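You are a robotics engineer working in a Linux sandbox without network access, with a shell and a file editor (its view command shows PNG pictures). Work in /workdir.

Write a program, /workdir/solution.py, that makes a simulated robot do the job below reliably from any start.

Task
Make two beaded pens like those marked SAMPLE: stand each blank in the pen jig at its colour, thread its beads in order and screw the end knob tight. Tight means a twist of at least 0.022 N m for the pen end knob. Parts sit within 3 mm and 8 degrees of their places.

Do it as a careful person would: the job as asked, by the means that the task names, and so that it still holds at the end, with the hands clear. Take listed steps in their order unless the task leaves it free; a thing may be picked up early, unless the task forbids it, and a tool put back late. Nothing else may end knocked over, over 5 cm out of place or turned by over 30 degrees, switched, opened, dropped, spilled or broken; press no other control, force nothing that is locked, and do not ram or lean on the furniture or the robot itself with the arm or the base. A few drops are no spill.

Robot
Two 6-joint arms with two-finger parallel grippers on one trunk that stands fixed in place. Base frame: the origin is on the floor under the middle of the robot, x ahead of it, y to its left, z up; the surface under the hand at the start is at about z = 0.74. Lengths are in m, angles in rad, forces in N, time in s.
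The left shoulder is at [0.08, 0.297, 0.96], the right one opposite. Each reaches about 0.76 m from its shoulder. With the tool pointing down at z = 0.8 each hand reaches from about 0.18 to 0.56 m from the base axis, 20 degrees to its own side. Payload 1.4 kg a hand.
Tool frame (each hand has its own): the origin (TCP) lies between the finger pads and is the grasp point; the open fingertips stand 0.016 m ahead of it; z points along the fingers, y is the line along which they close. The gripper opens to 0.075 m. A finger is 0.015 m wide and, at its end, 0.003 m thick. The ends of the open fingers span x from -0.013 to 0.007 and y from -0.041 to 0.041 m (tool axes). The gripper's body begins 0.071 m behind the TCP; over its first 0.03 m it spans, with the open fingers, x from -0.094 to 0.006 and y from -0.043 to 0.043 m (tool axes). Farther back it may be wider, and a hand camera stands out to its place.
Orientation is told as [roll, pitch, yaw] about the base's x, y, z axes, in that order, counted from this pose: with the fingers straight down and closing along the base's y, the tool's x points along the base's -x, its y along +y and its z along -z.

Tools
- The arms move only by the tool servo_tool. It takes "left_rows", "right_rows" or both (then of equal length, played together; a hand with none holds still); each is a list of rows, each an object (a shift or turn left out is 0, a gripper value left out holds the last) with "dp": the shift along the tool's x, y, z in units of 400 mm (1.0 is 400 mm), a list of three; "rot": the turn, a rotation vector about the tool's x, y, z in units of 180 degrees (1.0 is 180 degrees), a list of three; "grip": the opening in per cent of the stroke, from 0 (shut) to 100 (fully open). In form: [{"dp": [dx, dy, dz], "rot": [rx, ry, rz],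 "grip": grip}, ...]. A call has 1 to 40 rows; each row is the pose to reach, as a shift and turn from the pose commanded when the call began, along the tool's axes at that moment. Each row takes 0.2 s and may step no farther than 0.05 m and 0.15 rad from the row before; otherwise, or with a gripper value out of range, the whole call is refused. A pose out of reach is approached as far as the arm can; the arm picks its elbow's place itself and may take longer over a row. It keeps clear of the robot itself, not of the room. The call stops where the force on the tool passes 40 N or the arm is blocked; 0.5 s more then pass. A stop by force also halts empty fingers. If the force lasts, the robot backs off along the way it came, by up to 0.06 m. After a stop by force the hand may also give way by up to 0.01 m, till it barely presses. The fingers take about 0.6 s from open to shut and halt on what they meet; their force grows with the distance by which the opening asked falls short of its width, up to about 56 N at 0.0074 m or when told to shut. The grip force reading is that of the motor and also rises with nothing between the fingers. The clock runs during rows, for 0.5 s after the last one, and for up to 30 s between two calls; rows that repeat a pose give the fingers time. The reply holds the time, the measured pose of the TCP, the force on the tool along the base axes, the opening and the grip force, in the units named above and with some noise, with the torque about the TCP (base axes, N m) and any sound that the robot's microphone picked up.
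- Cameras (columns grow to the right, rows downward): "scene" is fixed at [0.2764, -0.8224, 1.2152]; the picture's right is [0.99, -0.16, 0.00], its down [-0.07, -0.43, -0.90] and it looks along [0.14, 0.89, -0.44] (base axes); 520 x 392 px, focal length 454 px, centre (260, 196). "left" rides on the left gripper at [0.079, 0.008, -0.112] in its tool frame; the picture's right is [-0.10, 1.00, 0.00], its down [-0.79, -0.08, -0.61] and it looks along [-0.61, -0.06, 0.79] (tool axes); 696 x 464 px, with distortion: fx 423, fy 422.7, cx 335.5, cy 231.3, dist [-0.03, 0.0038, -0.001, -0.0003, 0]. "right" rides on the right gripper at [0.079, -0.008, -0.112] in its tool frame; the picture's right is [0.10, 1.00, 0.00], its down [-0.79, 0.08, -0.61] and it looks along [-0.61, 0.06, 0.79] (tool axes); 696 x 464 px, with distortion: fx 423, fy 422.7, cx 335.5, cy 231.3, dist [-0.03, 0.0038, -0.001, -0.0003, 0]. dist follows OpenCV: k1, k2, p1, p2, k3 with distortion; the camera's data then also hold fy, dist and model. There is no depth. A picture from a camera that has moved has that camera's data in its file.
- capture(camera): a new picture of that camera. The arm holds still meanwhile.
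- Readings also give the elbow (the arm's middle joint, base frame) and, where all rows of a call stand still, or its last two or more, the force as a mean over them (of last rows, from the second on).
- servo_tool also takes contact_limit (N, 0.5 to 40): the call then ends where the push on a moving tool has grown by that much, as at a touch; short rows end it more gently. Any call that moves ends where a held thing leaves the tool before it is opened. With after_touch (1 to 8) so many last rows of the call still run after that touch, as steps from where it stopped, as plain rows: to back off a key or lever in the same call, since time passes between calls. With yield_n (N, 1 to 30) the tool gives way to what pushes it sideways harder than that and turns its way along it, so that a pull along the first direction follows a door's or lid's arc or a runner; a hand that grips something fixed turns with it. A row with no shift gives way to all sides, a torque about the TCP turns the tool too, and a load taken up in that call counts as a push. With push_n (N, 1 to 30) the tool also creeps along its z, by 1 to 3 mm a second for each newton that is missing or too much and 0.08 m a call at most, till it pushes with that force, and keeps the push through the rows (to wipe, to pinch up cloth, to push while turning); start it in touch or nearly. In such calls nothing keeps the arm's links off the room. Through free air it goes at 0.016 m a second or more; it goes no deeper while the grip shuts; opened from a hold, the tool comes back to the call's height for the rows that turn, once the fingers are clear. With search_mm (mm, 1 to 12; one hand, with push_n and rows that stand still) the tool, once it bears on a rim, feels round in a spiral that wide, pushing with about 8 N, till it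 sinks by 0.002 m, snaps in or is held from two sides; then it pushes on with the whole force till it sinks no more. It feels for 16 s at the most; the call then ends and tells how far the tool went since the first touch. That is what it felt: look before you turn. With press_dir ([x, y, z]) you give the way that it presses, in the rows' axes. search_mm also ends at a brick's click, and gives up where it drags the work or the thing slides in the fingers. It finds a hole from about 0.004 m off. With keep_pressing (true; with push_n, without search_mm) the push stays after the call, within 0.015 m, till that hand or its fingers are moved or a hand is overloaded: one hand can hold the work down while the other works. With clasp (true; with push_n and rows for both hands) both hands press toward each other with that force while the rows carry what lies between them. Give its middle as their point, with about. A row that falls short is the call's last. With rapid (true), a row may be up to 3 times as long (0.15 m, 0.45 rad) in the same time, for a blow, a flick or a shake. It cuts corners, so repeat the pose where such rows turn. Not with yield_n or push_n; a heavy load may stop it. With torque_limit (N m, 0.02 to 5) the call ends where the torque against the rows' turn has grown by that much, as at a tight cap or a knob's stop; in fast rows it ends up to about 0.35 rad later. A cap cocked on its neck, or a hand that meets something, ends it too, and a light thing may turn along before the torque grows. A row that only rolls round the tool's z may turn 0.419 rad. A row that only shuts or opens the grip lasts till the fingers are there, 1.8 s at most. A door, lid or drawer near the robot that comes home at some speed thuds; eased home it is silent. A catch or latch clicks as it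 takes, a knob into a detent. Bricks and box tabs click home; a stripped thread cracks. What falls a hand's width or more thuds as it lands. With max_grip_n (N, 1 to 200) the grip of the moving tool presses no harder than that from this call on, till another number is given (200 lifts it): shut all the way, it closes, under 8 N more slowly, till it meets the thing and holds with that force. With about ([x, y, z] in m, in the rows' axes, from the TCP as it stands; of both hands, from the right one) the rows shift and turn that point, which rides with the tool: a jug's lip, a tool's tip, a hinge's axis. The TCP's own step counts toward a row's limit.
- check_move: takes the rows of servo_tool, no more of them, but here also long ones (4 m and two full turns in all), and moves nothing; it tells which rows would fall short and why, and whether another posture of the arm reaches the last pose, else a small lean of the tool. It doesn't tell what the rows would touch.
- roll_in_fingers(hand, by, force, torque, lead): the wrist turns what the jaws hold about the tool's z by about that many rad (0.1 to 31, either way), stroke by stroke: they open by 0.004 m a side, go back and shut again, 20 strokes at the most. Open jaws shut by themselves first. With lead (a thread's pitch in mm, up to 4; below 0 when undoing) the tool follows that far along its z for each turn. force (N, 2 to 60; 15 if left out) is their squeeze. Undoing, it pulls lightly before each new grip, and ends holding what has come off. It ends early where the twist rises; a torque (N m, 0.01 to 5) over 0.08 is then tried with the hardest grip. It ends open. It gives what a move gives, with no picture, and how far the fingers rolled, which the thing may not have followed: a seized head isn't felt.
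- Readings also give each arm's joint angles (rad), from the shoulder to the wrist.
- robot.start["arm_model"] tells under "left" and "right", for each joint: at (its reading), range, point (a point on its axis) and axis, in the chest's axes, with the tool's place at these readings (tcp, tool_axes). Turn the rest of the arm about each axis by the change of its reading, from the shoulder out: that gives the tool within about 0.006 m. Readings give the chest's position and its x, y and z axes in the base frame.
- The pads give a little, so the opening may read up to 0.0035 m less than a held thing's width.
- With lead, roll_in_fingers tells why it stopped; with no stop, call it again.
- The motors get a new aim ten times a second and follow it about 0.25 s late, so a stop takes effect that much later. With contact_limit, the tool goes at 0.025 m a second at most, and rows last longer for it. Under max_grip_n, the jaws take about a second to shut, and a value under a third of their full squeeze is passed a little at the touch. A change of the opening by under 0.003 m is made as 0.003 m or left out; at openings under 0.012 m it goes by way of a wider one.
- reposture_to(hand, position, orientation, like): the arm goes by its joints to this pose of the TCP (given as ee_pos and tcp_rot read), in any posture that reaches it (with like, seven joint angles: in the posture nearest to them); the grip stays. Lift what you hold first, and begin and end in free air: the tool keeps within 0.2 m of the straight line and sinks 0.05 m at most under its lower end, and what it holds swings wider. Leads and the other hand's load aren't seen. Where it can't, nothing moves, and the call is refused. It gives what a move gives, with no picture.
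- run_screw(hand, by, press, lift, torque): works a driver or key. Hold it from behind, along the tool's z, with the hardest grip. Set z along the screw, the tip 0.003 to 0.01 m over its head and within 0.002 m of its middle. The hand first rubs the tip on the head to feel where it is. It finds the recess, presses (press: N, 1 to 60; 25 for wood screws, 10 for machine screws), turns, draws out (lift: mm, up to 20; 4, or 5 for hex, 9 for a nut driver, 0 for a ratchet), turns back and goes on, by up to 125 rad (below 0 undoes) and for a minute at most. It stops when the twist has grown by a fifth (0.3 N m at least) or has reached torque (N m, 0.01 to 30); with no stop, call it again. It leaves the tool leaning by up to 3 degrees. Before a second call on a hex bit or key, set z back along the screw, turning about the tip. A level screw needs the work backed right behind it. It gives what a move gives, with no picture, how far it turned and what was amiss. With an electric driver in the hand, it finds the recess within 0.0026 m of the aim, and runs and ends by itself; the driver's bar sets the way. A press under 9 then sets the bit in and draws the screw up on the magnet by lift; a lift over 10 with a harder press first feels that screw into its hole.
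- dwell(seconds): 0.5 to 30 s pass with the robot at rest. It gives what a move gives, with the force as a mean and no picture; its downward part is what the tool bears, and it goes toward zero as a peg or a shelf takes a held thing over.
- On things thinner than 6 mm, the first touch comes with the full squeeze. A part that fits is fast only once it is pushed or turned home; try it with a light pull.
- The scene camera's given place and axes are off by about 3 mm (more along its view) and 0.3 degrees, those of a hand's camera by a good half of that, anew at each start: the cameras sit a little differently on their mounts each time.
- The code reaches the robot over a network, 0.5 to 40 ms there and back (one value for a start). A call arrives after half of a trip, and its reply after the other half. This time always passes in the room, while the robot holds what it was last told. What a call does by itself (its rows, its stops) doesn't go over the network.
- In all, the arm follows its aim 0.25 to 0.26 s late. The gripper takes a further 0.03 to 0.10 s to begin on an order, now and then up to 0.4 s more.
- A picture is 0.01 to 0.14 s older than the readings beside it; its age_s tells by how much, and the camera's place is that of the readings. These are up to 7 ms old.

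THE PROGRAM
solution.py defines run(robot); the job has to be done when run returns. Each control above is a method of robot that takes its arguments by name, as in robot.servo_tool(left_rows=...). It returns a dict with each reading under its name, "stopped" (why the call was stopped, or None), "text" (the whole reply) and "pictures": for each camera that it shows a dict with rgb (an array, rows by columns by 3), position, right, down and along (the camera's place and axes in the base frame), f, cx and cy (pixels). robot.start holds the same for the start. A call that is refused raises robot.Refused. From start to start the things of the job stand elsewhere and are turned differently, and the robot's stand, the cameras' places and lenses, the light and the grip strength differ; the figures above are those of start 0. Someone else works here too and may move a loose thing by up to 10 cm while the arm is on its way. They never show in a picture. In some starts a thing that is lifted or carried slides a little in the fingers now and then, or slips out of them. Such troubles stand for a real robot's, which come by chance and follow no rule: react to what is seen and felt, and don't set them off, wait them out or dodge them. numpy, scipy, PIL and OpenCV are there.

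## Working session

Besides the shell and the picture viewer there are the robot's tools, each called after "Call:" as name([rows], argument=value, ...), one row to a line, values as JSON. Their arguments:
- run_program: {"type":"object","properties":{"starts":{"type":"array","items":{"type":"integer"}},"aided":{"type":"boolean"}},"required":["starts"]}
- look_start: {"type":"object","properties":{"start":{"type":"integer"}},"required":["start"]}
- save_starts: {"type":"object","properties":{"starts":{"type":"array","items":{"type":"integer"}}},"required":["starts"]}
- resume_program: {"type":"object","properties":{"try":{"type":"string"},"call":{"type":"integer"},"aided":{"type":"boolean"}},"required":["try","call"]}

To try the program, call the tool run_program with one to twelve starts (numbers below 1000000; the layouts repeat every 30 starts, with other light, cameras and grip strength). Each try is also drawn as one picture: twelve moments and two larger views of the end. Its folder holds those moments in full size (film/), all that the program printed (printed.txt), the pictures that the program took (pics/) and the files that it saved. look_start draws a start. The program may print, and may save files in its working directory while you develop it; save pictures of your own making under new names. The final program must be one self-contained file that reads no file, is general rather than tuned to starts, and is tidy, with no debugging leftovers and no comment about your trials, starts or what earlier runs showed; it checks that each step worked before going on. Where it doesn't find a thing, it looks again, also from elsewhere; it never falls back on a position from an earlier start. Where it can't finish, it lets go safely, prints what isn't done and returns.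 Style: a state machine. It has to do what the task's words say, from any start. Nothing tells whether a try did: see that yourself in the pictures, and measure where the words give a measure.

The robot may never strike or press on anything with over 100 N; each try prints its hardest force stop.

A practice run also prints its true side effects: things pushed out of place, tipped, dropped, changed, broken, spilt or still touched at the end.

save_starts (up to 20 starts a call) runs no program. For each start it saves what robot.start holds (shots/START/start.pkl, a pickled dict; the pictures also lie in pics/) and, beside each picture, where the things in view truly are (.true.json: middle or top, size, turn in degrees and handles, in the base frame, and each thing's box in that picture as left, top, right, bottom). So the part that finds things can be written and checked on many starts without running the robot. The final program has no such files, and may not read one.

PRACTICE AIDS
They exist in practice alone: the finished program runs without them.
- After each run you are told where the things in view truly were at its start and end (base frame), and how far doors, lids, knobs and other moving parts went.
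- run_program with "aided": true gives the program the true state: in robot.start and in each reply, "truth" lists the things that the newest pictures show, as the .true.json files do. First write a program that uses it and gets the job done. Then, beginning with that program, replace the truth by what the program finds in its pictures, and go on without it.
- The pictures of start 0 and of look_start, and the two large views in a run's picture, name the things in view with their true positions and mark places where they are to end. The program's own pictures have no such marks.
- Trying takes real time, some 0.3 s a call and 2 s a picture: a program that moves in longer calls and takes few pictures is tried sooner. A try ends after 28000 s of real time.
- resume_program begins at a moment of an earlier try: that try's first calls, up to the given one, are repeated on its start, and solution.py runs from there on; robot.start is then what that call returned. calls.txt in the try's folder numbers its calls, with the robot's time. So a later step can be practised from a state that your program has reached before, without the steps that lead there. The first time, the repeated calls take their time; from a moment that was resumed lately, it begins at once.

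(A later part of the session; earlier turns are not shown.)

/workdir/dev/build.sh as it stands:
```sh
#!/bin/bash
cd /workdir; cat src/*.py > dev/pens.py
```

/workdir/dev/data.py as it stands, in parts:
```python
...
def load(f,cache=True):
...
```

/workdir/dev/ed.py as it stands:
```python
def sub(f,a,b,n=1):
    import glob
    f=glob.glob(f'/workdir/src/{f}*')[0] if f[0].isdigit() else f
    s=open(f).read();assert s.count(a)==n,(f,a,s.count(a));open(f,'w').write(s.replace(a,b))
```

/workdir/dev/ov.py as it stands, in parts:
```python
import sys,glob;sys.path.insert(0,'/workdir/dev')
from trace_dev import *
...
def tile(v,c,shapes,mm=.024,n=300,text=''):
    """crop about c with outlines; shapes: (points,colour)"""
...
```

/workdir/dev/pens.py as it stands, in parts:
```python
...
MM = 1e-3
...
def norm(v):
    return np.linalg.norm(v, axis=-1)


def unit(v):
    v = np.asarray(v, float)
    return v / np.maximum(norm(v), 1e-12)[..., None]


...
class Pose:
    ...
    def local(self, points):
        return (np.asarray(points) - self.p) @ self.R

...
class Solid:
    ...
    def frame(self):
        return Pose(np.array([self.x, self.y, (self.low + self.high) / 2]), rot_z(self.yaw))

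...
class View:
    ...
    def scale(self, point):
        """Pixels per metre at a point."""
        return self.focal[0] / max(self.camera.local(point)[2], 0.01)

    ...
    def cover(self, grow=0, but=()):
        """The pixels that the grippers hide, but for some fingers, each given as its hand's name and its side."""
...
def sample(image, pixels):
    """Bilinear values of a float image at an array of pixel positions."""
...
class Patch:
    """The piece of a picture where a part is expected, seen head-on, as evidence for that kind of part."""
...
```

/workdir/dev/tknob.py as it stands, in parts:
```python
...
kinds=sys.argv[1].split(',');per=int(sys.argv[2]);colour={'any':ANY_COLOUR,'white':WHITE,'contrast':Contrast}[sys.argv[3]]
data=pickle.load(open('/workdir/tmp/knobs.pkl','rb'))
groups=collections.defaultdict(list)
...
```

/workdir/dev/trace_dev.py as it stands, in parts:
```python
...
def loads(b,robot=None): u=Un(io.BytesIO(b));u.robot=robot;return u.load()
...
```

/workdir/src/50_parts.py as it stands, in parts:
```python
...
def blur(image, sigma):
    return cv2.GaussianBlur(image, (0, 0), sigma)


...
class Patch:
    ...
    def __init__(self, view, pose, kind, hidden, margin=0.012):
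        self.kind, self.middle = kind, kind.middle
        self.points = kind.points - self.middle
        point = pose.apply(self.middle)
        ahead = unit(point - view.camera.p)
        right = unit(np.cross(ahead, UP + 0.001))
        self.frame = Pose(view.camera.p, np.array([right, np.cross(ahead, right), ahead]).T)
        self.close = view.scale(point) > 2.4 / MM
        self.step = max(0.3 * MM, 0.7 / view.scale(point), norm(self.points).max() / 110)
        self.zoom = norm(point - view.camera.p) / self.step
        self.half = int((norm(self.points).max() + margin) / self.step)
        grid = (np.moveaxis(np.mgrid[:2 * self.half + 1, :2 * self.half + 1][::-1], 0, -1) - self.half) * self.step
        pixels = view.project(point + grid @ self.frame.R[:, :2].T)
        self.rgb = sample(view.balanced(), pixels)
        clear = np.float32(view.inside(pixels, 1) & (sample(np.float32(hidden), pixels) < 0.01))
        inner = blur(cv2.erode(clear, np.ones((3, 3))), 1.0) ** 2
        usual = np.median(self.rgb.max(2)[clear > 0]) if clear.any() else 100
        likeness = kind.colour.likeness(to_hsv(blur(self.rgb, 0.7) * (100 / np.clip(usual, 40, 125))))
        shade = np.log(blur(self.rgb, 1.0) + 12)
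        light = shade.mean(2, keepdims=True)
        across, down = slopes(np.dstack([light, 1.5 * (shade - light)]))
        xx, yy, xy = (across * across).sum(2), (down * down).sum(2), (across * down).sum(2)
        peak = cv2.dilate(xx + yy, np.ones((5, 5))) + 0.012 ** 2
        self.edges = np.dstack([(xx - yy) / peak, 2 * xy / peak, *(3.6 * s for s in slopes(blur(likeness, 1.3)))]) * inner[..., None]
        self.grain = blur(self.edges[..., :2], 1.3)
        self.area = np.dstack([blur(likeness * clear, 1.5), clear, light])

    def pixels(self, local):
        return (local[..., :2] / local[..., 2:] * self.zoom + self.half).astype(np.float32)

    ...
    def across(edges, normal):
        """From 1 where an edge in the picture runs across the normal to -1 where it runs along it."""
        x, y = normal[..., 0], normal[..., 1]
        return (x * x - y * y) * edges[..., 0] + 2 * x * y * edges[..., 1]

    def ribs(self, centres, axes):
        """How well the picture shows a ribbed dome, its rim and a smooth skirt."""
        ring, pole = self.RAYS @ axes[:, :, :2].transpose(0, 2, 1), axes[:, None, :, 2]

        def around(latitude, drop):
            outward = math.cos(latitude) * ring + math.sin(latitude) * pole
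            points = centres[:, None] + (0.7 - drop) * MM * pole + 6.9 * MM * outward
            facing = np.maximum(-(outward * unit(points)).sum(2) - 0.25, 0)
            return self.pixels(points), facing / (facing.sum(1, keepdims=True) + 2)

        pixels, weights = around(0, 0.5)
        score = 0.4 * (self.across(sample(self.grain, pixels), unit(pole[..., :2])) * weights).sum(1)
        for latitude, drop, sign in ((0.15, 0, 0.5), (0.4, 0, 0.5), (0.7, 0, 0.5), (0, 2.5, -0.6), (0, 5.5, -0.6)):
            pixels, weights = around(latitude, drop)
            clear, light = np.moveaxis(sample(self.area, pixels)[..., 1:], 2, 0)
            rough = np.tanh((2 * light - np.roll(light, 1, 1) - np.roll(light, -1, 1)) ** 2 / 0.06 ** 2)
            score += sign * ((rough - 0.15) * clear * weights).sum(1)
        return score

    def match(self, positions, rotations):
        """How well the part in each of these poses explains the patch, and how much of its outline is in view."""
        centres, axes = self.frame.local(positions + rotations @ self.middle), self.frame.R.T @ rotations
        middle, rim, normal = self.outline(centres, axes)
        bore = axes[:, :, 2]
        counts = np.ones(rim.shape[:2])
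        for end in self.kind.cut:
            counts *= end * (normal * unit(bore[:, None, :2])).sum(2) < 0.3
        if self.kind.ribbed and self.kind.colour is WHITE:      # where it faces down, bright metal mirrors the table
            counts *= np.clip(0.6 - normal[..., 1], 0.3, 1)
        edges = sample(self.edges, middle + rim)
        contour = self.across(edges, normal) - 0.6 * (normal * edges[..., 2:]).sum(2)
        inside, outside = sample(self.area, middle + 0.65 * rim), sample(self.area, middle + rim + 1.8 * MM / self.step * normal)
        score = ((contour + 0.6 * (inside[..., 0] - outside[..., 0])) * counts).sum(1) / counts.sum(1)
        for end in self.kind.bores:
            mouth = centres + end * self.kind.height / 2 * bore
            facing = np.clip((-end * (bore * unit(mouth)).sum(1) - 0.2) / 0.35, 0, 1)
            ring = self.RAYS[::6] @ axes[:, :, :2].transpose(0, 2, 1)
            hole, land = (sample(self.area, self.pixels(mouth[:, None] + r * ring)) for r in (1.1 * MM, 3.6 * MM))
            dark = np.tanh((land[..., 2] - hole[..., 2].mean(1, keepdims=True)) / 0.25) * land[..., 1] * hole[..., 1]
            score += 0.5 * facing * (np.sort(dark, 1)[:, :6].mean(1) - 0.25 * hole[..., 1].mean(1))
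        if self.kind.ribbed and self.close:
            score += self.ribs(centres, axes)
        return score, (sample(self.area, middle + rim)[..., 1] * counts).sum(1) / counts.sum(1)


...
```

View /workdir/tmp/a.png

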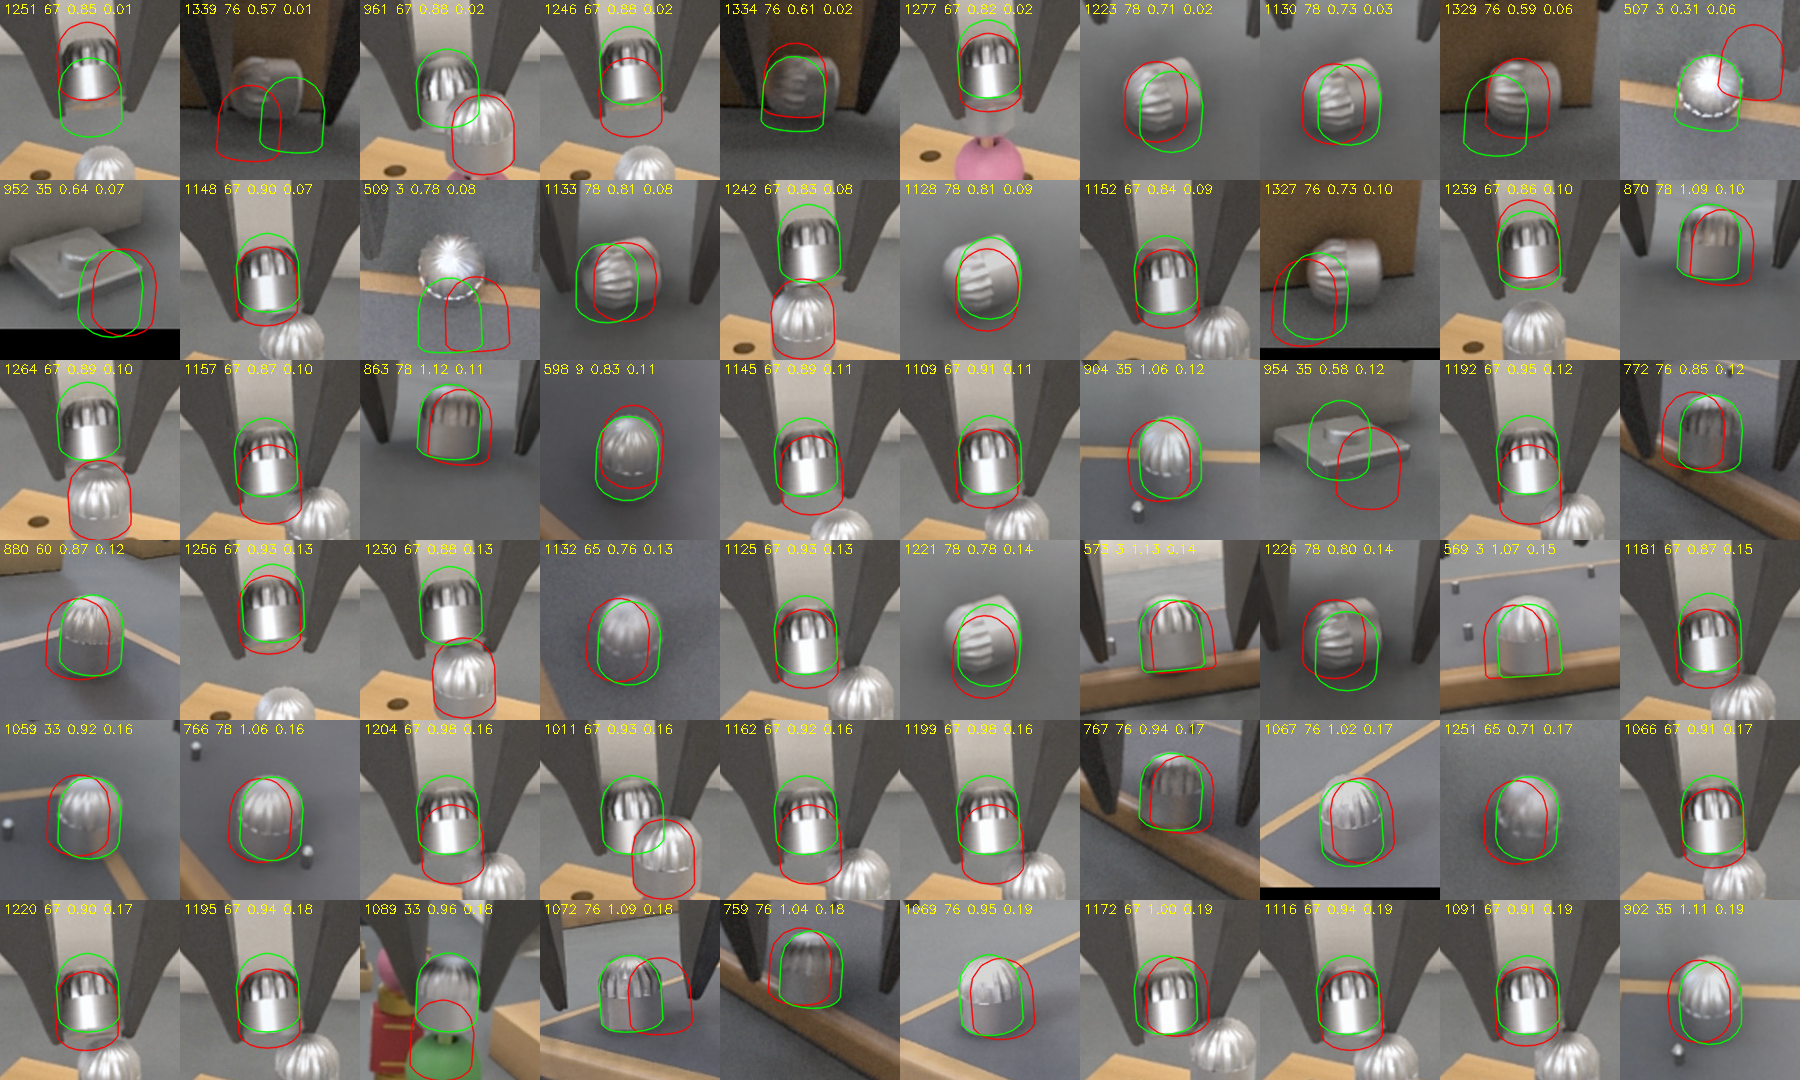

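```bash
cd /workdir && python - <<'EOF'
import sys;sys.path.insert(0,'dev')
from ed import sub
s=open('src/50_parts.py').read()
i=s.index('    def ribs(');j=s.index('    def match(')
s=s[:i]+'''    def ribs(self, centres, axes):
        """How well the picture shows a ribbed dome, its rim and a smooth skirt."""
        ring, pole = self.RAYS @ axes[:, :, :2].transpose(0, 2, 1), axes[:, None, :, 2]

        def around(latitude, drop):
            """Along the near side of a circle: how far edges run with it, and how rough it is."""
            outward = math.cos(latitude) * ring + math.sin(latitude) * pole
            points = centres[:, None] + (0.7 - drop) * MM * pole + 6.9 * MM * outward
            facing = np.maximum(-(outward * unit(points)).sum(2) - 0.25, 0)
            grain = sample(self.grain, self.pixels(points))
            bend = 2 * grain[..., 2] - np.roll(grain[..., 2], 1, 1) - np.roll(grain[..., 2], -1, 1)
            along = self.across(grain, unit((pole - math.sin(latitude) * outward)[..., :2]))
            return along, np.tanh((bend / 0.06) ** 2), facing / (facing.sum(1, keepdims=True) + 2)

        along, _, weights = around(0, 0.5)
        score = 0.4 * along * weights
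        for latitude, drop, worth in ((0.15, 0, 0.7), (0.4, 0, 0.7), (0.7, 0, 0.7), (0, 2.5, -0.5), (0, 5.5, -0.5)):
            along, rough, weights = around(latitude, drop)
            score += worth * rough * weights * (-along if worth > 0 else 1)
        return score.sum(1)

'''+s[j:]
open('src/50_parts.py','w').write(s)
sub('50','self.grain = blur(self.edges[..., :2], 1.3)','self.grain = np.dstack([blur(self.edges[..., :2], 1.3), light])')
EOF
sh dev/build.sh; rm -f tmp/a.png; python dev/tknob.py loose,own 99 any
```

```text
338 margins [ 0.  3. 15. 27. 36.]
```

View /workdir/tmp/a.png

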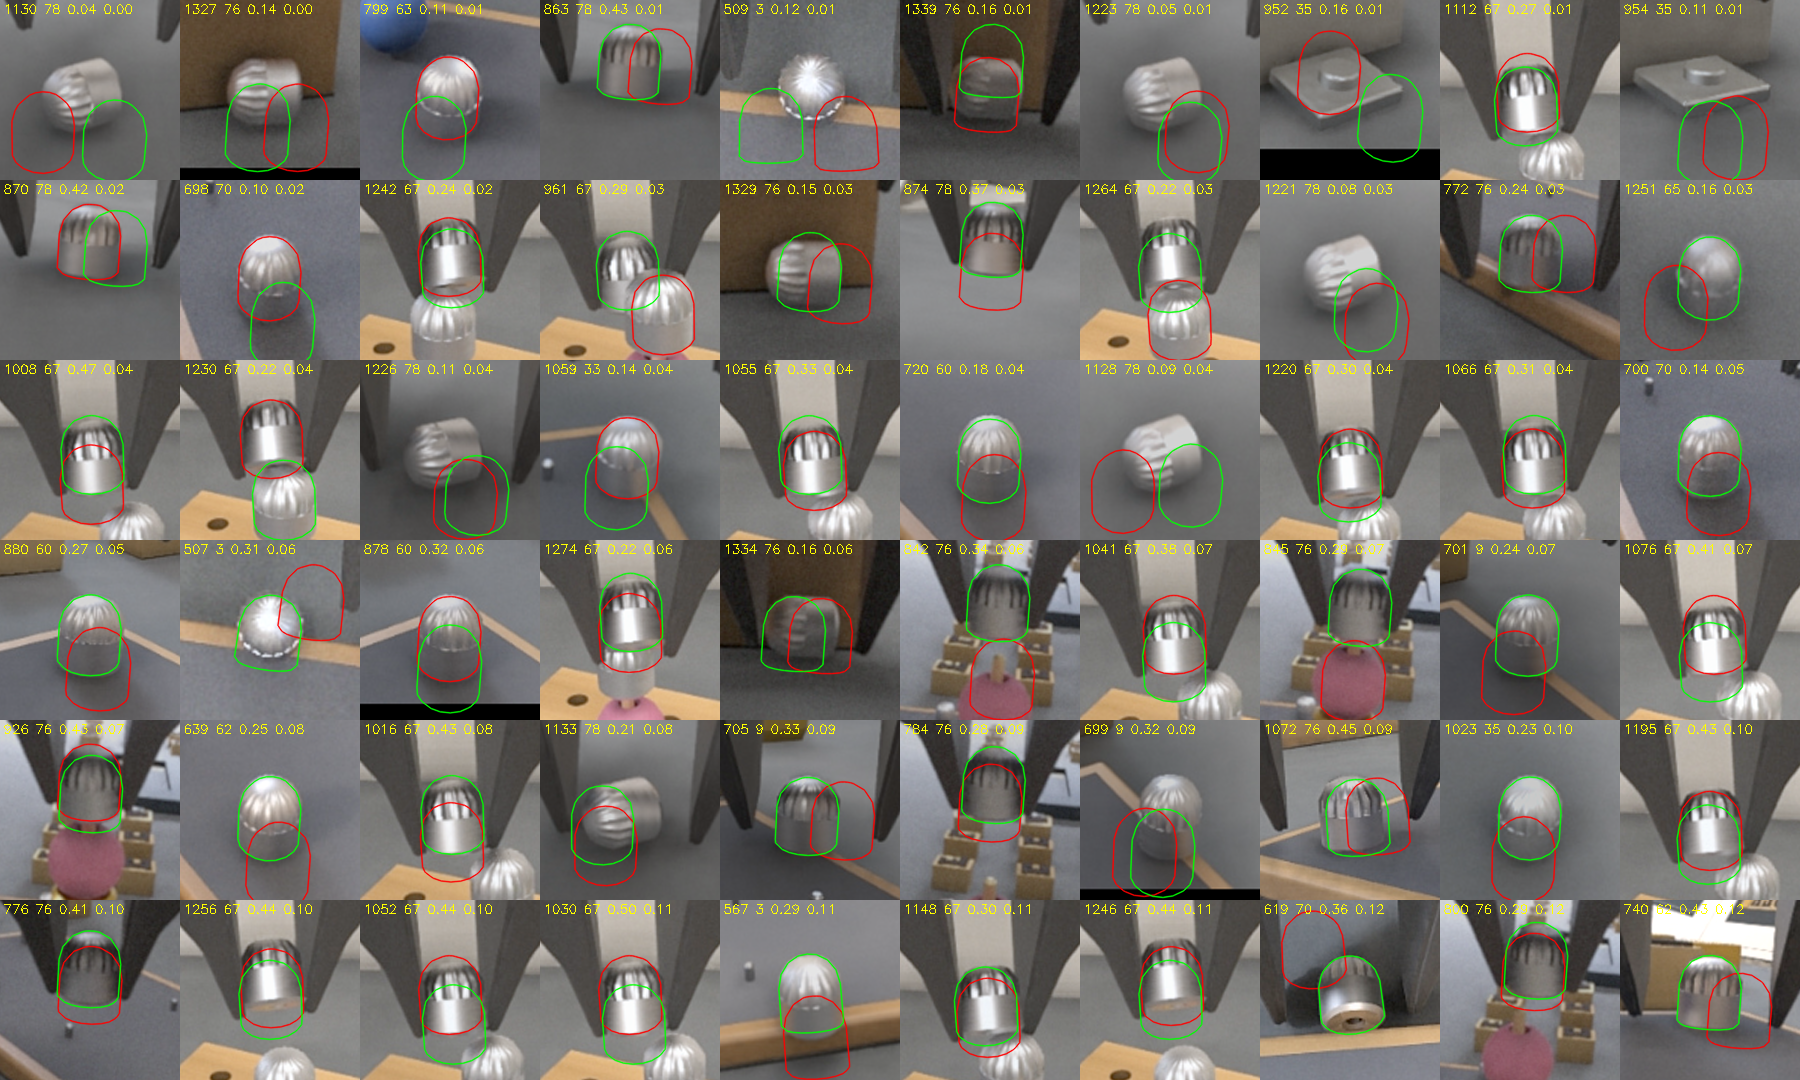

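```bash
cd /workdir && cat > tmp/t5.py <<'EOF'
import sys;sys.path.insert(0,'/workdir/dev')
from ov import *
from scipy.optimize import minimize
from scipy.special import logsumexp
data=pickle.load(open('/workdir/tmp/knobs.pkl','rb'))
def feats(p,P_,R):
    kind=p.kind
    close=p.close;p.close=False;base=p.match(P_,R)[0];p.close=close
    centres,axes=p.frame.local(P_+R@p.middle),p.frame.R.T@R
    ring,pole=p.RAYS@axes[:,:,:2].transpose(0,2,1),axes[:,None,:,2]
    F=[base];N=['base']
    def around(lat,drop):
        outward=math.cos(lat)*ring+math.sin(lat)*pole
        points=centres[:,None]+(0.7-drop)*MM*pole+6.9*MM*outward
        facing=np.maximum(-(outward*unit(points)).sum(2)-0.25,0)
        grain=sample(p.grain,p.pixels(points));bend=2*grain[...,2]-np.roll(grain[...,2],1,1)-np.roll(grain[...,2],-1,1)
        along=p.across(grain,unit((pole-math.sin(lat)*outward)[...,:2]))
        return along,np.tanh((bend/.06)**2),facing/(facing.sum(1,keepdims=True)+2)
    for lat,drop in((.7,0),(.4,0),(.15,0),(0,.5),(0,2.5),(0,5.5)):
        a,r,w=around(lat,drop)
        F+=[(a*w).sum(1),(r*w).sum(1),(a*r*w).sum(1)];N+=[f'{n}{lat}/{drop}' for n in('a','r','ar')]
    return np.float32(F).T,N
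g=np.array([(u,w,0) for u in np.arange(-10,10.1,.5) for w in np.arange(-10,10.1,.5)])*MM
X=[];cnt=collections.Counter()
for t,c,k,b in data:
    if k=='side': continue
    v,pose=loads(b)[:2]
    bad=(t=='039/78' and c>1100)or(t=='039/76' and c>1300)or(t=='035/35' and 950<c<956)
    if t=='025/3' and c<520: continue
    cnt[t]+=1
    if t=='038/67' and cnt[t]%4: continue
    if t=='039/76' and cnt[t]%2 and not bad: continue
    p=Patch(v,pose,dataclasses.replace(KNOB,colour=ANY_COLOUR),v.cover(1),.016)
    F,N=feats(p,pose.p+g@p.frame.R.T,np.tile(pose.R,(len(g),1,1)))
    d=dict(zip(N,F.T));s=d['base']+.4*d['a0/0.5']+.5*(d['r0.7/0']+d['r0.4/0']+d['r0.15/0'])-.6*(d['r0/2.5']+d['r0/5.5'])
    X.append((t,c,bad,F,s.argmax(),v.scale(pose.p)*MM))
pickle.dump((X,N,g),open('/workdir/tmp/kf.pkl','wb'))
EOF
python tmp/t5.py; cat > tmp/t6.py <<'EOF'
import pickle,numpy as np
from scipy.optimize import minimize
from scipy.special import logsumexp
X,N,g=pickle.load(open('/workdir/tmp/kf.pkl','rb'))
pos=[x for x in X if not x[2]];neg=[x for x in X if x[2]]
print(len(pos),len(neg))
for i,n in enumerate(N): print(n,np.round(np.percentile([x[3][x[4],i] for x in pos],(5,50,95)),2))
def report(w):
    m=[];s=[]
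    for t,c,b,F,l,sc in pos:
        z=F@w;d=np.linalg.norm(g-g[l],axis=1);m.append(z[d<.0011].max()-z[d>.0025].max());s.append(z[d<.0011].max())
    print(' margin',np.round(np.percentile(m,(0,2,5,25,50)),2),'score',np.round(np.percentile(s,(0,5,50,95)),2),'neg',np.round(np.percentile([(x[3]@w).max() for x in neg],(50,100)),2))
def fit(groups):
    A=np.array([[float(n in gr) for gr in groups] for n in N])
    def loss(u):
        w=A@u;w[0]=1;L=0
        for t,c,b,F,l,sc in pos:
            z=F@w/.06;d=np.linalg.norm(g-g[l],axis=1);L+=np.logaddexp(0,logsumexp(np.r_[z[d>.0018],NEG@w/.06])-logsumexp(z[d<.0011]))
        return L/len(pos)+.15*u@u
    NEG=np.vstack([x[3][::7] for x in neg])
    u=minimize(loss,np.zeros(len(groups)),method='BFGS',options=dict(maxiter=25)).x
    print([(gr,round(x,2)) for gr,x in zip(groups,u)]);w=A@u;w[0]=1;report(w)
D=['0.7/0','0.4/0','0.15/0'];S=['0/2.5','0/5.5']
fit([[n] for n in N[1:]])
fit([['a0/0.5'],['r'+d for d in D],['ar'+d for d in D],['a'+d for d in D],['r'+d for d in S],['ar'+d for d in S]])
fit([['a0/0.5'],['r'+d for d in D],['ar'+d for d in D],['r'+d for d in S]])
EOF
python tmp/t6.py
```

```text
247 12
base [0.31 0.46 0.6 ]
a0.7/0 [-0.21 -0.04  0.18]
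r0.7/0 [0.33 0.64 0.76]
ar0.7/0 [-0.18 -0.03  0.12]
a0.4/0 [-0.24 -0.12  0.23]
r0.4/0 [0.47 0.72 0.82]
ar0.4/0 [-0.23 -0.11  0.13]
a0.15/0 [-0.23 -0.12  0.11]
r0.15/0 [0.44 0.69 0.8 ]
ar0.15/0 [-0.21 -0.11  0.07]
a0/0.5 [-0.12 -0.01  0.12]
r0/0.5 [0.35 0.57 0.72]
ar0/0.5 [-0.1  -0.01  0.08]
a0/2.5 [-0.31 -0.17  0.04]
r0/2.5 [0.05 0.15 0.4 ]
ar0/2.5 [-0.1  -0.02  0.  ]
a0/5.5 [-0.32 -0.18  0.04]
r0/5.5 [0.04 0.13 0.39]
ar0/5.5 [-0.1  -0.02  0.  ]
[(['a0.7/0'], np.float64(-0.07)), (['r0.7/0'], np.float64(0.24)), (['ar0.7/0'], np.float64(-0.06)), (['a0.4/0'], np.float64(0.03)), (['r0.4/0'], np.float64(0.17)), (['ar0.4/0'], np.float64(-0.02)), (['a0.15/0'], np.float64(-0.06)), (['r0.15/0'], np.float64(0.18)), (['ar0.15/0'], np.float64(-0.05)), (['a0/0.5'], np.float64(0.06)), (['r0/0.5'], np.float64(0.21)), (['ar0/0.5'], np.float64(0.06)), (['a0/2.5'], np.float64(-0.23)), (['r0/2.5'], np.float64(-0.37)), (['ar0/2.5'], np.float64(-0.04)), (['a0/5.5'], np.float64(-0.25)), (['r0/5.5'], np.float64(-0.18)), (['ar0/5.5'], np.float64(-0.06))]
 margin [0.06 0.13 0.2  0.3  0.35] score [0.56 0.72 1.01 1.12] neg [0.39 0.51]
[(['a0/0.5'], np.float64(0.06)), (['r0.7/0', 'r0.4/0', 'r0.15/0'], np.float64(0.39)), (['ar0.7/0', 'ar0.4/0', 'ar0.15/0'], np.float64(-0.09)), (['a0.7/0', 'a0.4/0', 'a0.15/0'], np.float64(-0.01)), (['r0/2.5', 'r0/5.5'], np.float64(-0.36)), (['ar0/2.5', 'ar0/5.5'], np.float64(-0.23))]
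 margin [0.03 0.13 0.17 0.27 0.34] score [0.66 0.89 1.17 1.35] neg [0.6  0.71]
[(['a0/0.5'], np.float64(0.06)), (['r0.7/0', 'r0.4/0', 'r0.15/0'], np.float64(0.42)), (['ar0.7/0', 'ar0.4/0', 'ar0.15/0'], np.float64(-0.1)), (['r0/2.5', 'r0/5.5'], np.float64(-0.36))]
 margin [0.02 0.13 0.15 0.27 0.34] score [0.7  0.91 1.22 1.41] neg [0.65 0.79]
```

```bash
cd /workdir && cat >> tmp/t6.py <<'EOF'
print('--')
def W(**k): return
w=np.zeros(len(N));w[0]=1
for n,x in {'r0.7/0':.25,'r0.4/0':.2,'r0.15/0':.2,'r0/0.5':.2,'r0/2.5':-.4,'r0/5.5':-.25}.items(): w[N.index(n)]=x
report(w)
for n in('a0/2.5','a0/5.5'): w[N.index(n)]=-.24
report(w)
print(np.percentile([x[5] for x in pos],(0,5,25,50,100)))
EOF
sed -i 's/^fit(/#fit(/' tmp/t6.py; python tmp/t6.py | tail -4; cat src/60_scene.py
```

```text
--
 margin [-0.03  0.1   0.16  0.26  0.32] score [0.57 0.71 0.92 1.04] neg [0.48 0.61]
 margin [0.07 0.14 0.22 0.3  0.35] score [0.58 0.74 1.01 1.13] neg [0.41 0.53]
[2.2752367  2.62583817 2.84370162 2.92156481 3.04908632]
# ---------------------------------------------------------------- what stands on the table

JIG_TOP, SAMPLE_TOP, HOLDER_TOP = TABLE + 0.05, TABLE + 0.045, TABLE + 0.04
FELT, RIM = TABLE + 0.008, TABLE + 0.012
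STANDING = TABLE + 0.055        # the height of a standing blank's origin
TIP = STANDING + BLANK_TIP      # the height of the rod's tip
STACK = 0.07                    # the beads of one pen
TRUNK = Solid(0, 0, 0, 0.858, 0, 0.336, 0.74)       # the robot's own base, with the margin that its guard keeps
CELL = 2 * MM
GRID = np.moveaxis(np.mgrid[0.17:0.8:CELL, -0.62:0.5:CELL], 0, -1)
ANY_WAY = Rotation.random(700, random_state=0).as_matrix()


@dataclass(eq=False)
class Part:
    kind: Kind
    pose: Pose
    quality: float = 0.0
    checked: bool = False       # a hand has had a close look at it

    @property
    def axis(self):
        return self.pose.R[:, 2]

    @property
    def claim(self):
        """Which of two fits at one place to believe; a knob is so plain that a bead would fit as one too."""
        return self.quality - 0.25 * (self.kind is KNOB)

    @property
    def upright(self):
        return abs(self.axis[2]) > math.cos(12 * DEG)

    @property
    def solids(self):
        body = Solid.around(self.pose.apply(self.kind.points))
        if self.kind.blank:
            return [body, Solid.around(self.pose.apply(lathe((1.5, BLANK_FOOT / MM), (1.5, BLANK_TIP / MM))))]
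        if not self.kind.square and abs(self.axis[2]) > 0.99:
            return [Solid(body.x, body.y, body.low, body.high, self.kind.radius)]
        return [body]


def mosaic(views, z, solids=()):
    """The median of what the pictures show at one height, as hue, saturation and brightness on the grid."""
    points = np.dstack([GRID, np.full(GRID.shape[:2], z)])
    layers = []
    for view in views:
        colour = view.table_colour()
        exposure = 1 if colour is None else 100 / np.mean(colour * view.gain)
        image = view.balanced() * np.float32(exposure)
        image[view.cover(5) | view.mask([solid.corners for solid in solids], 2)] = np.nan
        pixels, sight = view.project(points), points - view.camera.p
        layers.append(sample(image, pixels))
        layers[-1][~view.inside(pixels) | (norm(sight) > 0.52) | (unit(sight)[..., 2] > -0.45)
                   | (sight @ view.camera.R[:, 2] < 0.05)] = np.nan
    layers = np.sort(layers, 0)
    count = np.isfinite(layers).sum(0, keepdims=True)
    return to_hsv(np.nan_to_num(np.take_along_axis(layers, count // 2, 0)[0]))


def peaks(response, count, least):
    """The grid places of the highest local maxima."""
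    tops = np.argwhere((response == cv2.dilate(response, np.ones((7, 7)))) & (response > least))
    return [GRID[tuple(top)] for top in sorted(tops, key=lambda top: -response[tuple(top)])[:count]]


def blobs(image, sigma=2.6):
    """High at bright spots, but not along bright lines."""
    across, down = slopes(blur(image, sigma))
    (xx, xy), (_, yy) = slopes(across), slopes(down)
    return -4 * sigma ** 2 * ((xx + yy) / 2 + np.hypot((xx - yy) / 2, xy))


def evened(hsv):
    """A mosaic with the shading of the table taken out."""
    usual = cv2.medianBlur(np.uint8(np.where(hsv[..., 2] > 0, hsv[..., 2], 100).clip(0, 255)), 21)
    return hsv * np.dstack([np.ones(usual.shape + (2,)), 100 / np.clip(usual, 50, 125)])


def cell_at(place):
    return tuple(np.clip(np.round((place[:2] - GRID[0, 0]) / CELL).astype(int), 0, np.array(GRID.shape[:2]) - 1))


def footprint(solids, grow):
    mask = np.zeros(GRID.shape[:2], np.uint8)
    for solid in solids:
        corners = (dataclasses.replace(solid, radius=solid.radius + grow).corners[:, :2] - GRID[0, 0]) / CELL
        cv2.fillConvexPoly(mask, cv2.convexHull(np.int32(np.round(corners[:, ::-1]))), 1)
    return mask > 0


def patches_of(kind, point, views, solids=(), most=5, margin=0.012):
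    """Evidence from the nearest pictures in which the point is in plain view."""
    patches = []
    for view in sorted(views, key=lambda view: norm(view.camera.p - point)):
        pixel = view.project(point)
        if view.camera.local(point)[2] > 0.05 and view.inside(pixel, 8) and len(patches) < most:
            hidden = view.cover(2) | view.mask([s.corners for s in solids if s.may_hide(point, view.camera.p)], 2)
            if not hidden[int(pixel[1]), int(pixel[0])]:
                patches.append(Patch(view, Pose(point, np.eye(3)), kind, hidden, margin))
    return patches


def stub(blank):
    """What shows of a standing blank's barrel, about the blank's own origin."""
    return Kind(blank.name, blank.colour, lathe((6, 0), (6, 35)), bores=(), cut=(-1,))


def scatter(point, reach, step, turns=(0,)):
    offsets = np.arange(-reach, reach + step / 2, step)
    return [Pose(point + [dx, dy, 0], rot_z(turn)) for dx in offsets for dy in offsets for turn in turns]


def fit_upright(kind, point, views, solids=(), reach=0.006, turns=(0,)):
    """Fit an upright thing whose height is known."""
    patches = patches_of(kind, point, views, solids, margin=reach + 0.008)
    if not patches:
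        return Fit(Pose(point, np.eye(3)), 0.0, 0.0, 0.0)
    return fit_pose(patches, scatter(point, reach, reach / 3, turns), np.diag([reach / 3, reach / 3, MM]),
                    (0, 0, 0.06 * (len(turns) > 1)), lambda p, R: 0.02 * ((p[:, 2] - point[2]) / MM) ** 2)


class Scene:
    """The jig, the samples, the loose things and how far each pen has got."""

    def __init__(self):
        self.holes = {}         # the mouth of each colour's hole in the jig
        self.samples = {}       # the origin of each colour's sample pen
        self.fixtures = []
        self.holder = []
        self.boards = []
        self.clutter = []
        self.parts = []
        self.pens = {}          # what is threaded on each blank that stands in the jig

    def on_axis(self, name, z):
        return np.r_[self.holes[name][:2], z]

    def progress(self, name):
        """How many parts a pen bears; -1 before its blank stands."""
        return len(self.pens[name]) if name in self.pens else -1

    def stack_top(self, name, count=None):
        """The height up to which a pen is filled by its first so many parts."""
        return STANDING + BLANK_COLLAR + sum(kind.height for kind in self.pens[name][:count])

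    def pen_solids(self, name):
        x, y, _ = self.holes[name]
        collar, top = self.stack_top(name, 0), self.stack_top(name) + 0.004 * (KNOB in self.pens[name])
        solids = [Solid(x, y, TABLE, collar, 0.008), Solid(x, y, TABLE, TIP, 0.004)]
        return solids + [Solid(x, y, collar, top, 0.013)] * bool(self.pens[name])

    def tall_solids(self, without=None):
        return (self.fixtures + self.holder + [s for name in self.pens if name != without for s in self.pen_solids(name)]
                + [s for part in self.parts if part.kind.blank and part is not without for s in part.solids])

    def space(self, without=None):
        """Everything that the arms have to keep clear of, but for one part or the pen of one colour."""
        solids = self.tall_solids(without) + self.clutter + [TRUNK]
        solids += [s for part in self.parts if not part.kind.blank and part is not without for s in part.solids]
        for board in self.boards:
            solids.append(dataclasses.replace(board, high=FELT))
            for sign in (-1, 1):
                end, side = board.frame.apply(sign * (board.halves - 2 * MM) * np.eye(3)[:2])
                solids += [Solid(*end[:2], TABLE, RIM, 0, 4 * MM, board.width, board.yaw),
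                           Solid(*side[:2], TABLE, RIM, 0, board.length, 4 * MM, board.yaw)]
        return Space(solids)

    def supports(self, point):
        """The heights on which a thing at this place may rest."""
        for board in self.boards:
            inside = (board.halves - abs(board.frame.local(point)))[:2].min()
            if inside > -0.008:
                return np.array([FELT] if inside > 0.014 else [TABLE, FELT, RIM])
        return np.array([TABLE])

    def seat(self, part):
        """Where a loose part's origin is if it rests squarely on what is under it."""
        gaps = self.supports(part.pose.p) - part.pose.apply(part.kind.points)[:, 2].min()
        return part.pose.p + UP * (0 if part.kind.blank else min(gaps, key=abs))

    def find_fixtures(self, views):
        """The jig and the block of samples each bear a pink and a teal ring, the one on wood, the other on white."""
        top = mosaic(views, (JIG_TOP + SAMPLE_TOP) / 2)
        distance = norm(np.moveaxis(np.mgrid[-10:11, -10:11], 0, -1)) * CELL
        ring, land = abs(distance - 0.0105) < 0.003, distance > 0.016
        template = np.float32(ring / ring.sum() - 0.5 * land / land.sum())
        pinks, teals = (peaks(cv2.filter2D(kind.colour.likeness(top), -1, template), 8, 0.12) for kind in RINGS.values())
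        pairs = [(a, b) for a in pinks for b in teals if abs(norm(a - b) - 0.07) < 0.012]
        saturation = blur(top[..., 1], 3)
        jigs, samples = [], []
        for pair in pairs:
            if saturation[cell_at(np.mean(pair, 0))] > 0.17:
                jigs.append([fit_upright(kind, np.r_[place, JIG_TOP], views) for kind, place in zip(RINGS.values(), pair)])
            else:
                samples.append([fit_upright(stub(kind), np.r_[place, STANDING - JIG_TOP + SAMPLE_TOP], views, reach=0.012)
                                for kind, place in zip(BLANKS.values(), pair)])
        if not jigs or not samples:
            raise Setback('the jig or the samples are not in view')
        rings, pens = (max(options, key=lambda fits: min(fit.quality for fit in fits)) for options in (jigs, samples))
        if min(fit.quality for fit in rings + pens) < 0.5:
            raise Setback('the jig or the samples are not seen clearly')
        self.holes = {name: np.r_[fit.pose.p[:2], JIG_TOP] for name, fit in zip(BLANKS, rings)}
        self.samples = {name: fit.pose.p for name, fit in zip(BLANKS, pens)}
        self.fixtures = [Solid(x, y, TABLE, TABLE + 0.185, 0.012) for x, y, _ in self.samples.values()]
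        for (a, b), high in ((self.holes.values(), JIG_TOP), (self.samples.values(), SAMPLE_TOP)):
            x, y, _ = (a + b) / 2
            self.fixtures += [Solid(x, y, TABLE, high, 0, 0.13, 0.06, heading(a - b)),
                              Solid(x, y, TABLE, TABLE + 0.003, 0, 0.17, 0.02, heading(a - b))]

    def read_sample(self, name, views):
        """The row of beads, from the collar up, that best explains a sample pen; each picture may be a little off in height."""
        collar = self.samples[name] + BLANK_COLLAR * UP
        full, slack = round(STACK / MM), 6
        worth = {}
        for kind in BEADS:
            centres = collar + (np.arange(-slack, full + slack) * MM + kind.height / 2)[:, None] * UP
            patches = patches_of(kind, collar + STACK / 2 * UP, views, most=6, margin=0.042)
            worth[kind] = round(kind.height / MM), np.array([patch.colouring(centres) for patch in patches])
        if len(patches) < 2:
            raise Setback(f'the {name} sample is not in view')

        def rows(beads, height, total):
            if height == full:
                yield total.max(1).mean() / full - 0.02 * len(beads), beads
            for kind, (step, table) in worth.items():
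                if height + step <= full:
                    yield from rows(beads + [kind], height + step, total + step * table[:, height:height + 2 * slack + 1])

        merit, beads = max(rows([], 0, 0), key=lambda row: row[0])
        if merit < 0.25:
            raise Setback(f'the {name} sample is not seen clearly')
        return beads

    def find_loose(self, views):
        """Make the list of loose things anew."""
        self.holder, self.boards, self.clutter, self.parts = [], [], [], []
        self.find_holder(views)
        self.find_lying_blanks(views)
        low = mosaic(views, RIM, self.tall_solids())
        self.find_boards(BOARD.colour.likeness(low), views)
        layers = [evened(layer) for layer in (low, mosaic(views, TABLE + 0.006, self.tall_solids()))]
        found = []
        for kind in BEADS + [KNOB]:
            response = np.max([blobs(kind.colour.likeness(layer)) for layer in layers], 0)
            for place in peaks(response, 18 if kind in (GOLD, KNOB) else 10, 0.18):
                found.append(self.locate(kind, np.r_[place, self.supports(np.r_[place, 0])[0] + kind.height / 2], views))
        for part in sorted(filter(None, found), key=lambda part: -part.claim):
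            if all(norm(part.pose.p - other.pose.p) > 0.012 for other in self.parts):
                self.parts.append(part)
        known = footprint(self.tall_solids() + self.boards + [s for part in self.parts for s in part.solids], 0.008)
        odd = (low[..., 2] > 0) & ~known & ((low[..., 1] > 0.25) | (abs(low[..., 2] - 105) > 60))
        odd = cv2.morphologyEx(cv2.morphologyEx(np.uint8(odd), cv2.MORPH_CLOSE, np.ones((3, 3))), cv2.MORPH_OPEN, np.ones((4, 4)))
        labels, count = ndimage.label(odd)
        for label in range(1, count + 1):
            solid = Solid.around(np.c_[GRID[labels == label], np.full((labels == label).sum(), TABLE)])
            solid.high += 0.026 if min(solid.length, solid.width) < 0.045 else 0.15
            self.clutter.append(solid)

    def find_holder(self, views):
        wood = WOOD.likeness(mosaic(views, HOLDER_TOP)) * ~footprint(self.fixtures, 0.008)
        for place in peaks(blur(wood, 10), 1, 0.45):
            holder = fit_upright(HOLDER, np.r_[place, HOLDER_TOP - HOLDER.height / 2], views, self.tall_solids(),
                                 0.021, np.arange(0, 180, 9) * DEG).pose
            self.holder = [Solid(*holder.p[:2], TABLE, HOLDER_TOP, 0, *HOLDER.size[:2], heading(holder.R[:, 0]))]
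            for kind in (kind for name, kind in BLANKS.items() if name not in self.pens):
                fits = [fit_upright(stub(kind), np.r_[holder.apply([x, 0, 0])[:2], STANDING - MM], views, reach=0.009)
                        for x in (-0.03, 0.03)]
                best = max(fits, key=lambda fit: fit.quality)
                if best.quality > 0.7:
                    self.parts.append(Part(kind, best.pose, best.quality))

    def find_lying_blanks(self, views):
        for name, kind in BLANKS.items():
            if name not in self.pens and all(part.kind is not kind for part in self.parts):
                places = peaks(blur(kind.colour.likeness(mosaic(views, FELT, self.tall_solids())), 7), 4, 0.1)
                found = [self.locate_blank(Part(kind, Pose(np.r_[place, FELT], rot_y(90 * DEG))), views) for place in places]
                self.parts += sorted(filter(None, found), key=lambda part: part.quality)[-1:]

    def find_boards(self, wood, views):
        offsets = np.moveaxis(np.mgrid[-56:57, -56:57], 0, -1) * CELL
        turns = np.arange(0, 180, 2) * DEG
        responses = []
        for turn in turns:
            inside = (BOARD.size[:2] / 2 - abs(offsets @ rot_z(turn)[:2, :2])).min(-1)
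            rim, felt = abs(inside - 2 * MM) < 3 * MM, inside > 8 * MM
            responses.append(cv2.filter2D(wood, -1, np.float32(rim / rim.sum() - felt / felt.sum()), borderType=cv2.BORDER_CONSTANT))
        for place in peaks(np.max(responses, 0), 6, 0.41):
            if all(norm(place - [board.x, board.y]) > 0.09 for board in self.boards):
                turn = turns[np.argmax([response[cell_at(place)] for response in responses])]
                fit = fit_upright(BOARD, np.r_[place, RIM - BOARD.height / 2], views, self.tall_solids(), 0.003,
                                  (turn - DEG, turn + DEG))
                self.boards.append(Solid(*fit.pose.p[:2], TABLE, RIM, 0, *BOARD.size[:2], heading(fit.pose.R[:, 0])))

    def locate(self, kind, point, views):
        """The part of this kind that rests near a point, however it lies; None if the pictures show none."""
        patches = patches_of(kind, point, views, self.tall_solids())
        if not patches:
            return None
        supports = self.supports(point)

        def doubt(positions, rotations):
            lowest = positions[:, 2] + (rotations[:, 2] @ kind.points.T).min(1)
            return (0.012 * (abs(lowest[:, None] - supports).min(1) / MM) ** 2
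                    + (0.2 if len(supports) == 1 else 0.08) * kind.unsteadiness(rotations))

        def resting(place, R):
            return [Pose(np.r_[place[:2], support - (kind.points @ R[2]).min()], R) for support in supports]

        turns = np.arange(0, 180, 15) * DEG if kind.square else (0,)
        guesses = [pose for guess in scatter(point, 0.005, 0.0025, turns) for pose in resting(guess.p, guess.R)]
        best = forgiving(patches, fit_pose(patches, guesses, 1.5 * MM * np.eye(3), (0, 0, 0.12 * kind.square), doubt))
        if best.quality < (0.1 if patches[0].close else 0.4):
            return None
        guesses = [pose for R in ANY_WAY[::len(supports)] for pose in resting(best.pose.p, R)]
        turn = (0.15, 0.15, 0.15 * kind.square)
        tilted = forgiving(patches, fit_pose(patches, guesses, 1.5 * MM * np.eye(3), turn, doubt, 12, 8))
        if tilted.score > best.score + 0.09 and not Part(kind, tilted.pose).upright:
            best = tilted
        quality = best.quality * min(1.0, 0.55 + 0.25 * best.seen * len(patches))
        return Part(kind, best.pose, quality) if quality > (0.45 if kind is KNOB else 0.7) else None

    def locate_blank(self, guess, views):
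        """The blank that stands or lies near a guess; the rod tells which way a lying one points."""
        kind, point = guess.kind, guess.pose.p
        if guess.upright:
            fit = fit_upright(stub(kind), point, views, reach=0.009)
            return Part(kind, fit.pose, fit.quality) if fit.quality > 0.7 else None
        solids = self.tall_solids(guess)
        patches = patches_of(kind, point, views, solids, margin=0.024)
        if not patches:
            return None
        guesses = [Pose(pose.p, pose.R @ rot_y(90 * DEG)) for pose in scatter(point, 0.016, 0.004, np.arange(0, 180, 10) * DEG)]
        fit = forgiving(patches, fit_pose(patches, guesses, 2 * MM * np.eye(3), (0.08, 0.08, 0), rounds=12,
                                          doubt=lambda p, R: 0.003 * ((p[:, 2] - FELT) / MM) ** 2 + R[:, 2, 2] ** 2))

        def rod_shows(pose):
            patches = patches_of(ROD, pose.apply(ROD_MIDDLE), views, solids)
            pose = Pose(pose.apply(ROD_MIDDLE), pose.R)
            return track(patches, pose, 0.003, (0.03, 0.03, 0)).score if patches else 0.0

        pose = max(fit.pose, Pose(fit.pose.p, fit.pose.R @ rot_x(math.pi)), key=rod_shows)
        return Part(kind, pose, fit.quality) if fit.quality > 0.8 else None

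    def shows_part(self, name, index, views):
        """Whether the pictures show a pen's part, or at -1 its barrel, where it belongs; None if they do not show that place."""
        if index < 0:
            kind, point = stub(BLANKS[name]), self.on_axis(name, STANDING)
        else:
            kind = self.pens[name][index]
            point = self.on_axis(name, self.stack_top(name, index) + kind.height / 2)
        patches = patches_of(kind, point, views, self.tall_solids(name))
        if not patches:
            return None
        turns = (0, 0, 1.0 * kind.square)
        return bool(forgiving(patches, track(patches, Pose(point, np.eye(3)), 0.006, turns, 0.1)).quality > kind.least)
```

```bash
cd /workdir && python - <<'EOF'
import sys;sys.path.insert(0,'dev')
from ed import sub
s=open('src/50_parts.py').read()
i=s.index('    def ribs(');j=s.index('    def match(')
s=s[:i]+'''    def ribs(self, centres, axes):
        """How well the picture shows a dome with rough ribs above a smoothly shaded skirt, judged along circles."""
        ring, pole = self.RAYS @ axes[:, :, :2].transpose(0, 2, 1), axes[:, None, :, 2]
        score = 0
        for latitude, drop, weight in ((0.7, 0, 0.25), (0.4, 0, 0.2), (0.15, 0, 0.2), (0, 0.5, 0.2), (0, 2.5, -0.4), (0, 5.5, -0.25)):
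            outward = math.cos(latitude) * ring + math.sin(latitude) * pole
            points = centres[:, None] + (0.7 - drop) * MM * pole + 6.9 * MM * outward
            facing = np.maximum(-(outward * unit(points)).sum(2) - 0.25, 0)
            grain = sample(self.grain, self.pixels(points))
            bend = 2 * grain[..., 2] - np.roll(grain[..., 2], 1, 1) - np.roll(grain[..., 2], -1, 1)
            worth = weight * (np.tanh((bend / 0.06) ** 2) - 0.3) - 0.24 * (weight < 0) * self.across(grain, unit(pole[..., :2]))
            score += (worth * facing).sum(1) / (facing.sum(1) + 2)
        return score

'''+s[j:]
open('src/50_parts.py','w').write(s)
EOF
sh dev/build.sh; cat dev/tloc.py
```

```text
import sys;sys.path.insert(0,'/workdir/dev')
from ov import *
# tloc.py kind-substring nviews [first] : locate on collected close looks
def cases(key):
    for f in sorted(glob.glob('/workdir/runs/02[67]_*/part_*.pkl')):
        scene,kind,p,vs,t=loads(open(f,'rb').read())
        c=[x for v in vs for x in v.truth if x['name']==t['name'] and norm(np.array(x['centre'])-t['centre'])<.004]
        if c and (key in kind.name or key=='tilted' and 8<t['tilt']<172): yield f.split('/')[-2][4:],scene,kind,p,vs,t
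if __name__=='__main__':
    ims=[];n=int(sys.argv[2])
    for run,scene,kind,p,vs,t in cases(sys.argv[1]):
        out=[]
        group=next((g for g in LOOKALIKES if kind in g),(kind,))
        for sel in ([vs[:2],vs[2:]] if n==2 else [vs]):
            if not sel: continue
            t0=time.time();rs={k:scene.locate(k,p,sel) for k in sorted(group,key=lambda k:k is kind)};r=rs[kind]
            rival=max([x.claim for k,x in rs.items() if x and k is not kind],default=0)
            out.append('None' if not r else f'c{r.claim:.2f}/{rival:.2f} tilt{min(tilt(r.pose.R),180-tilt(r.pose.R)) if kind is not KNOB else tilt(r.pose.R):3.0f} e{(r.pose.p-t["centre"])*1e3}')
            if sel is not vs[2:] and len(out)==1:
              for v in sel: ims.append(tile(v,p,[(r.pose.apply(r.kind.points),(0,255,0))]+[(r.pose.apply([[0,0,e*r.kind.height/2]]),(255,0,255)) for e in r.kind.bores] if r else [],.017,220,text=run))
        print(run,kind.name,'T',t['tilt'],' | '.join(out))
    save(ims[:40],8)
```

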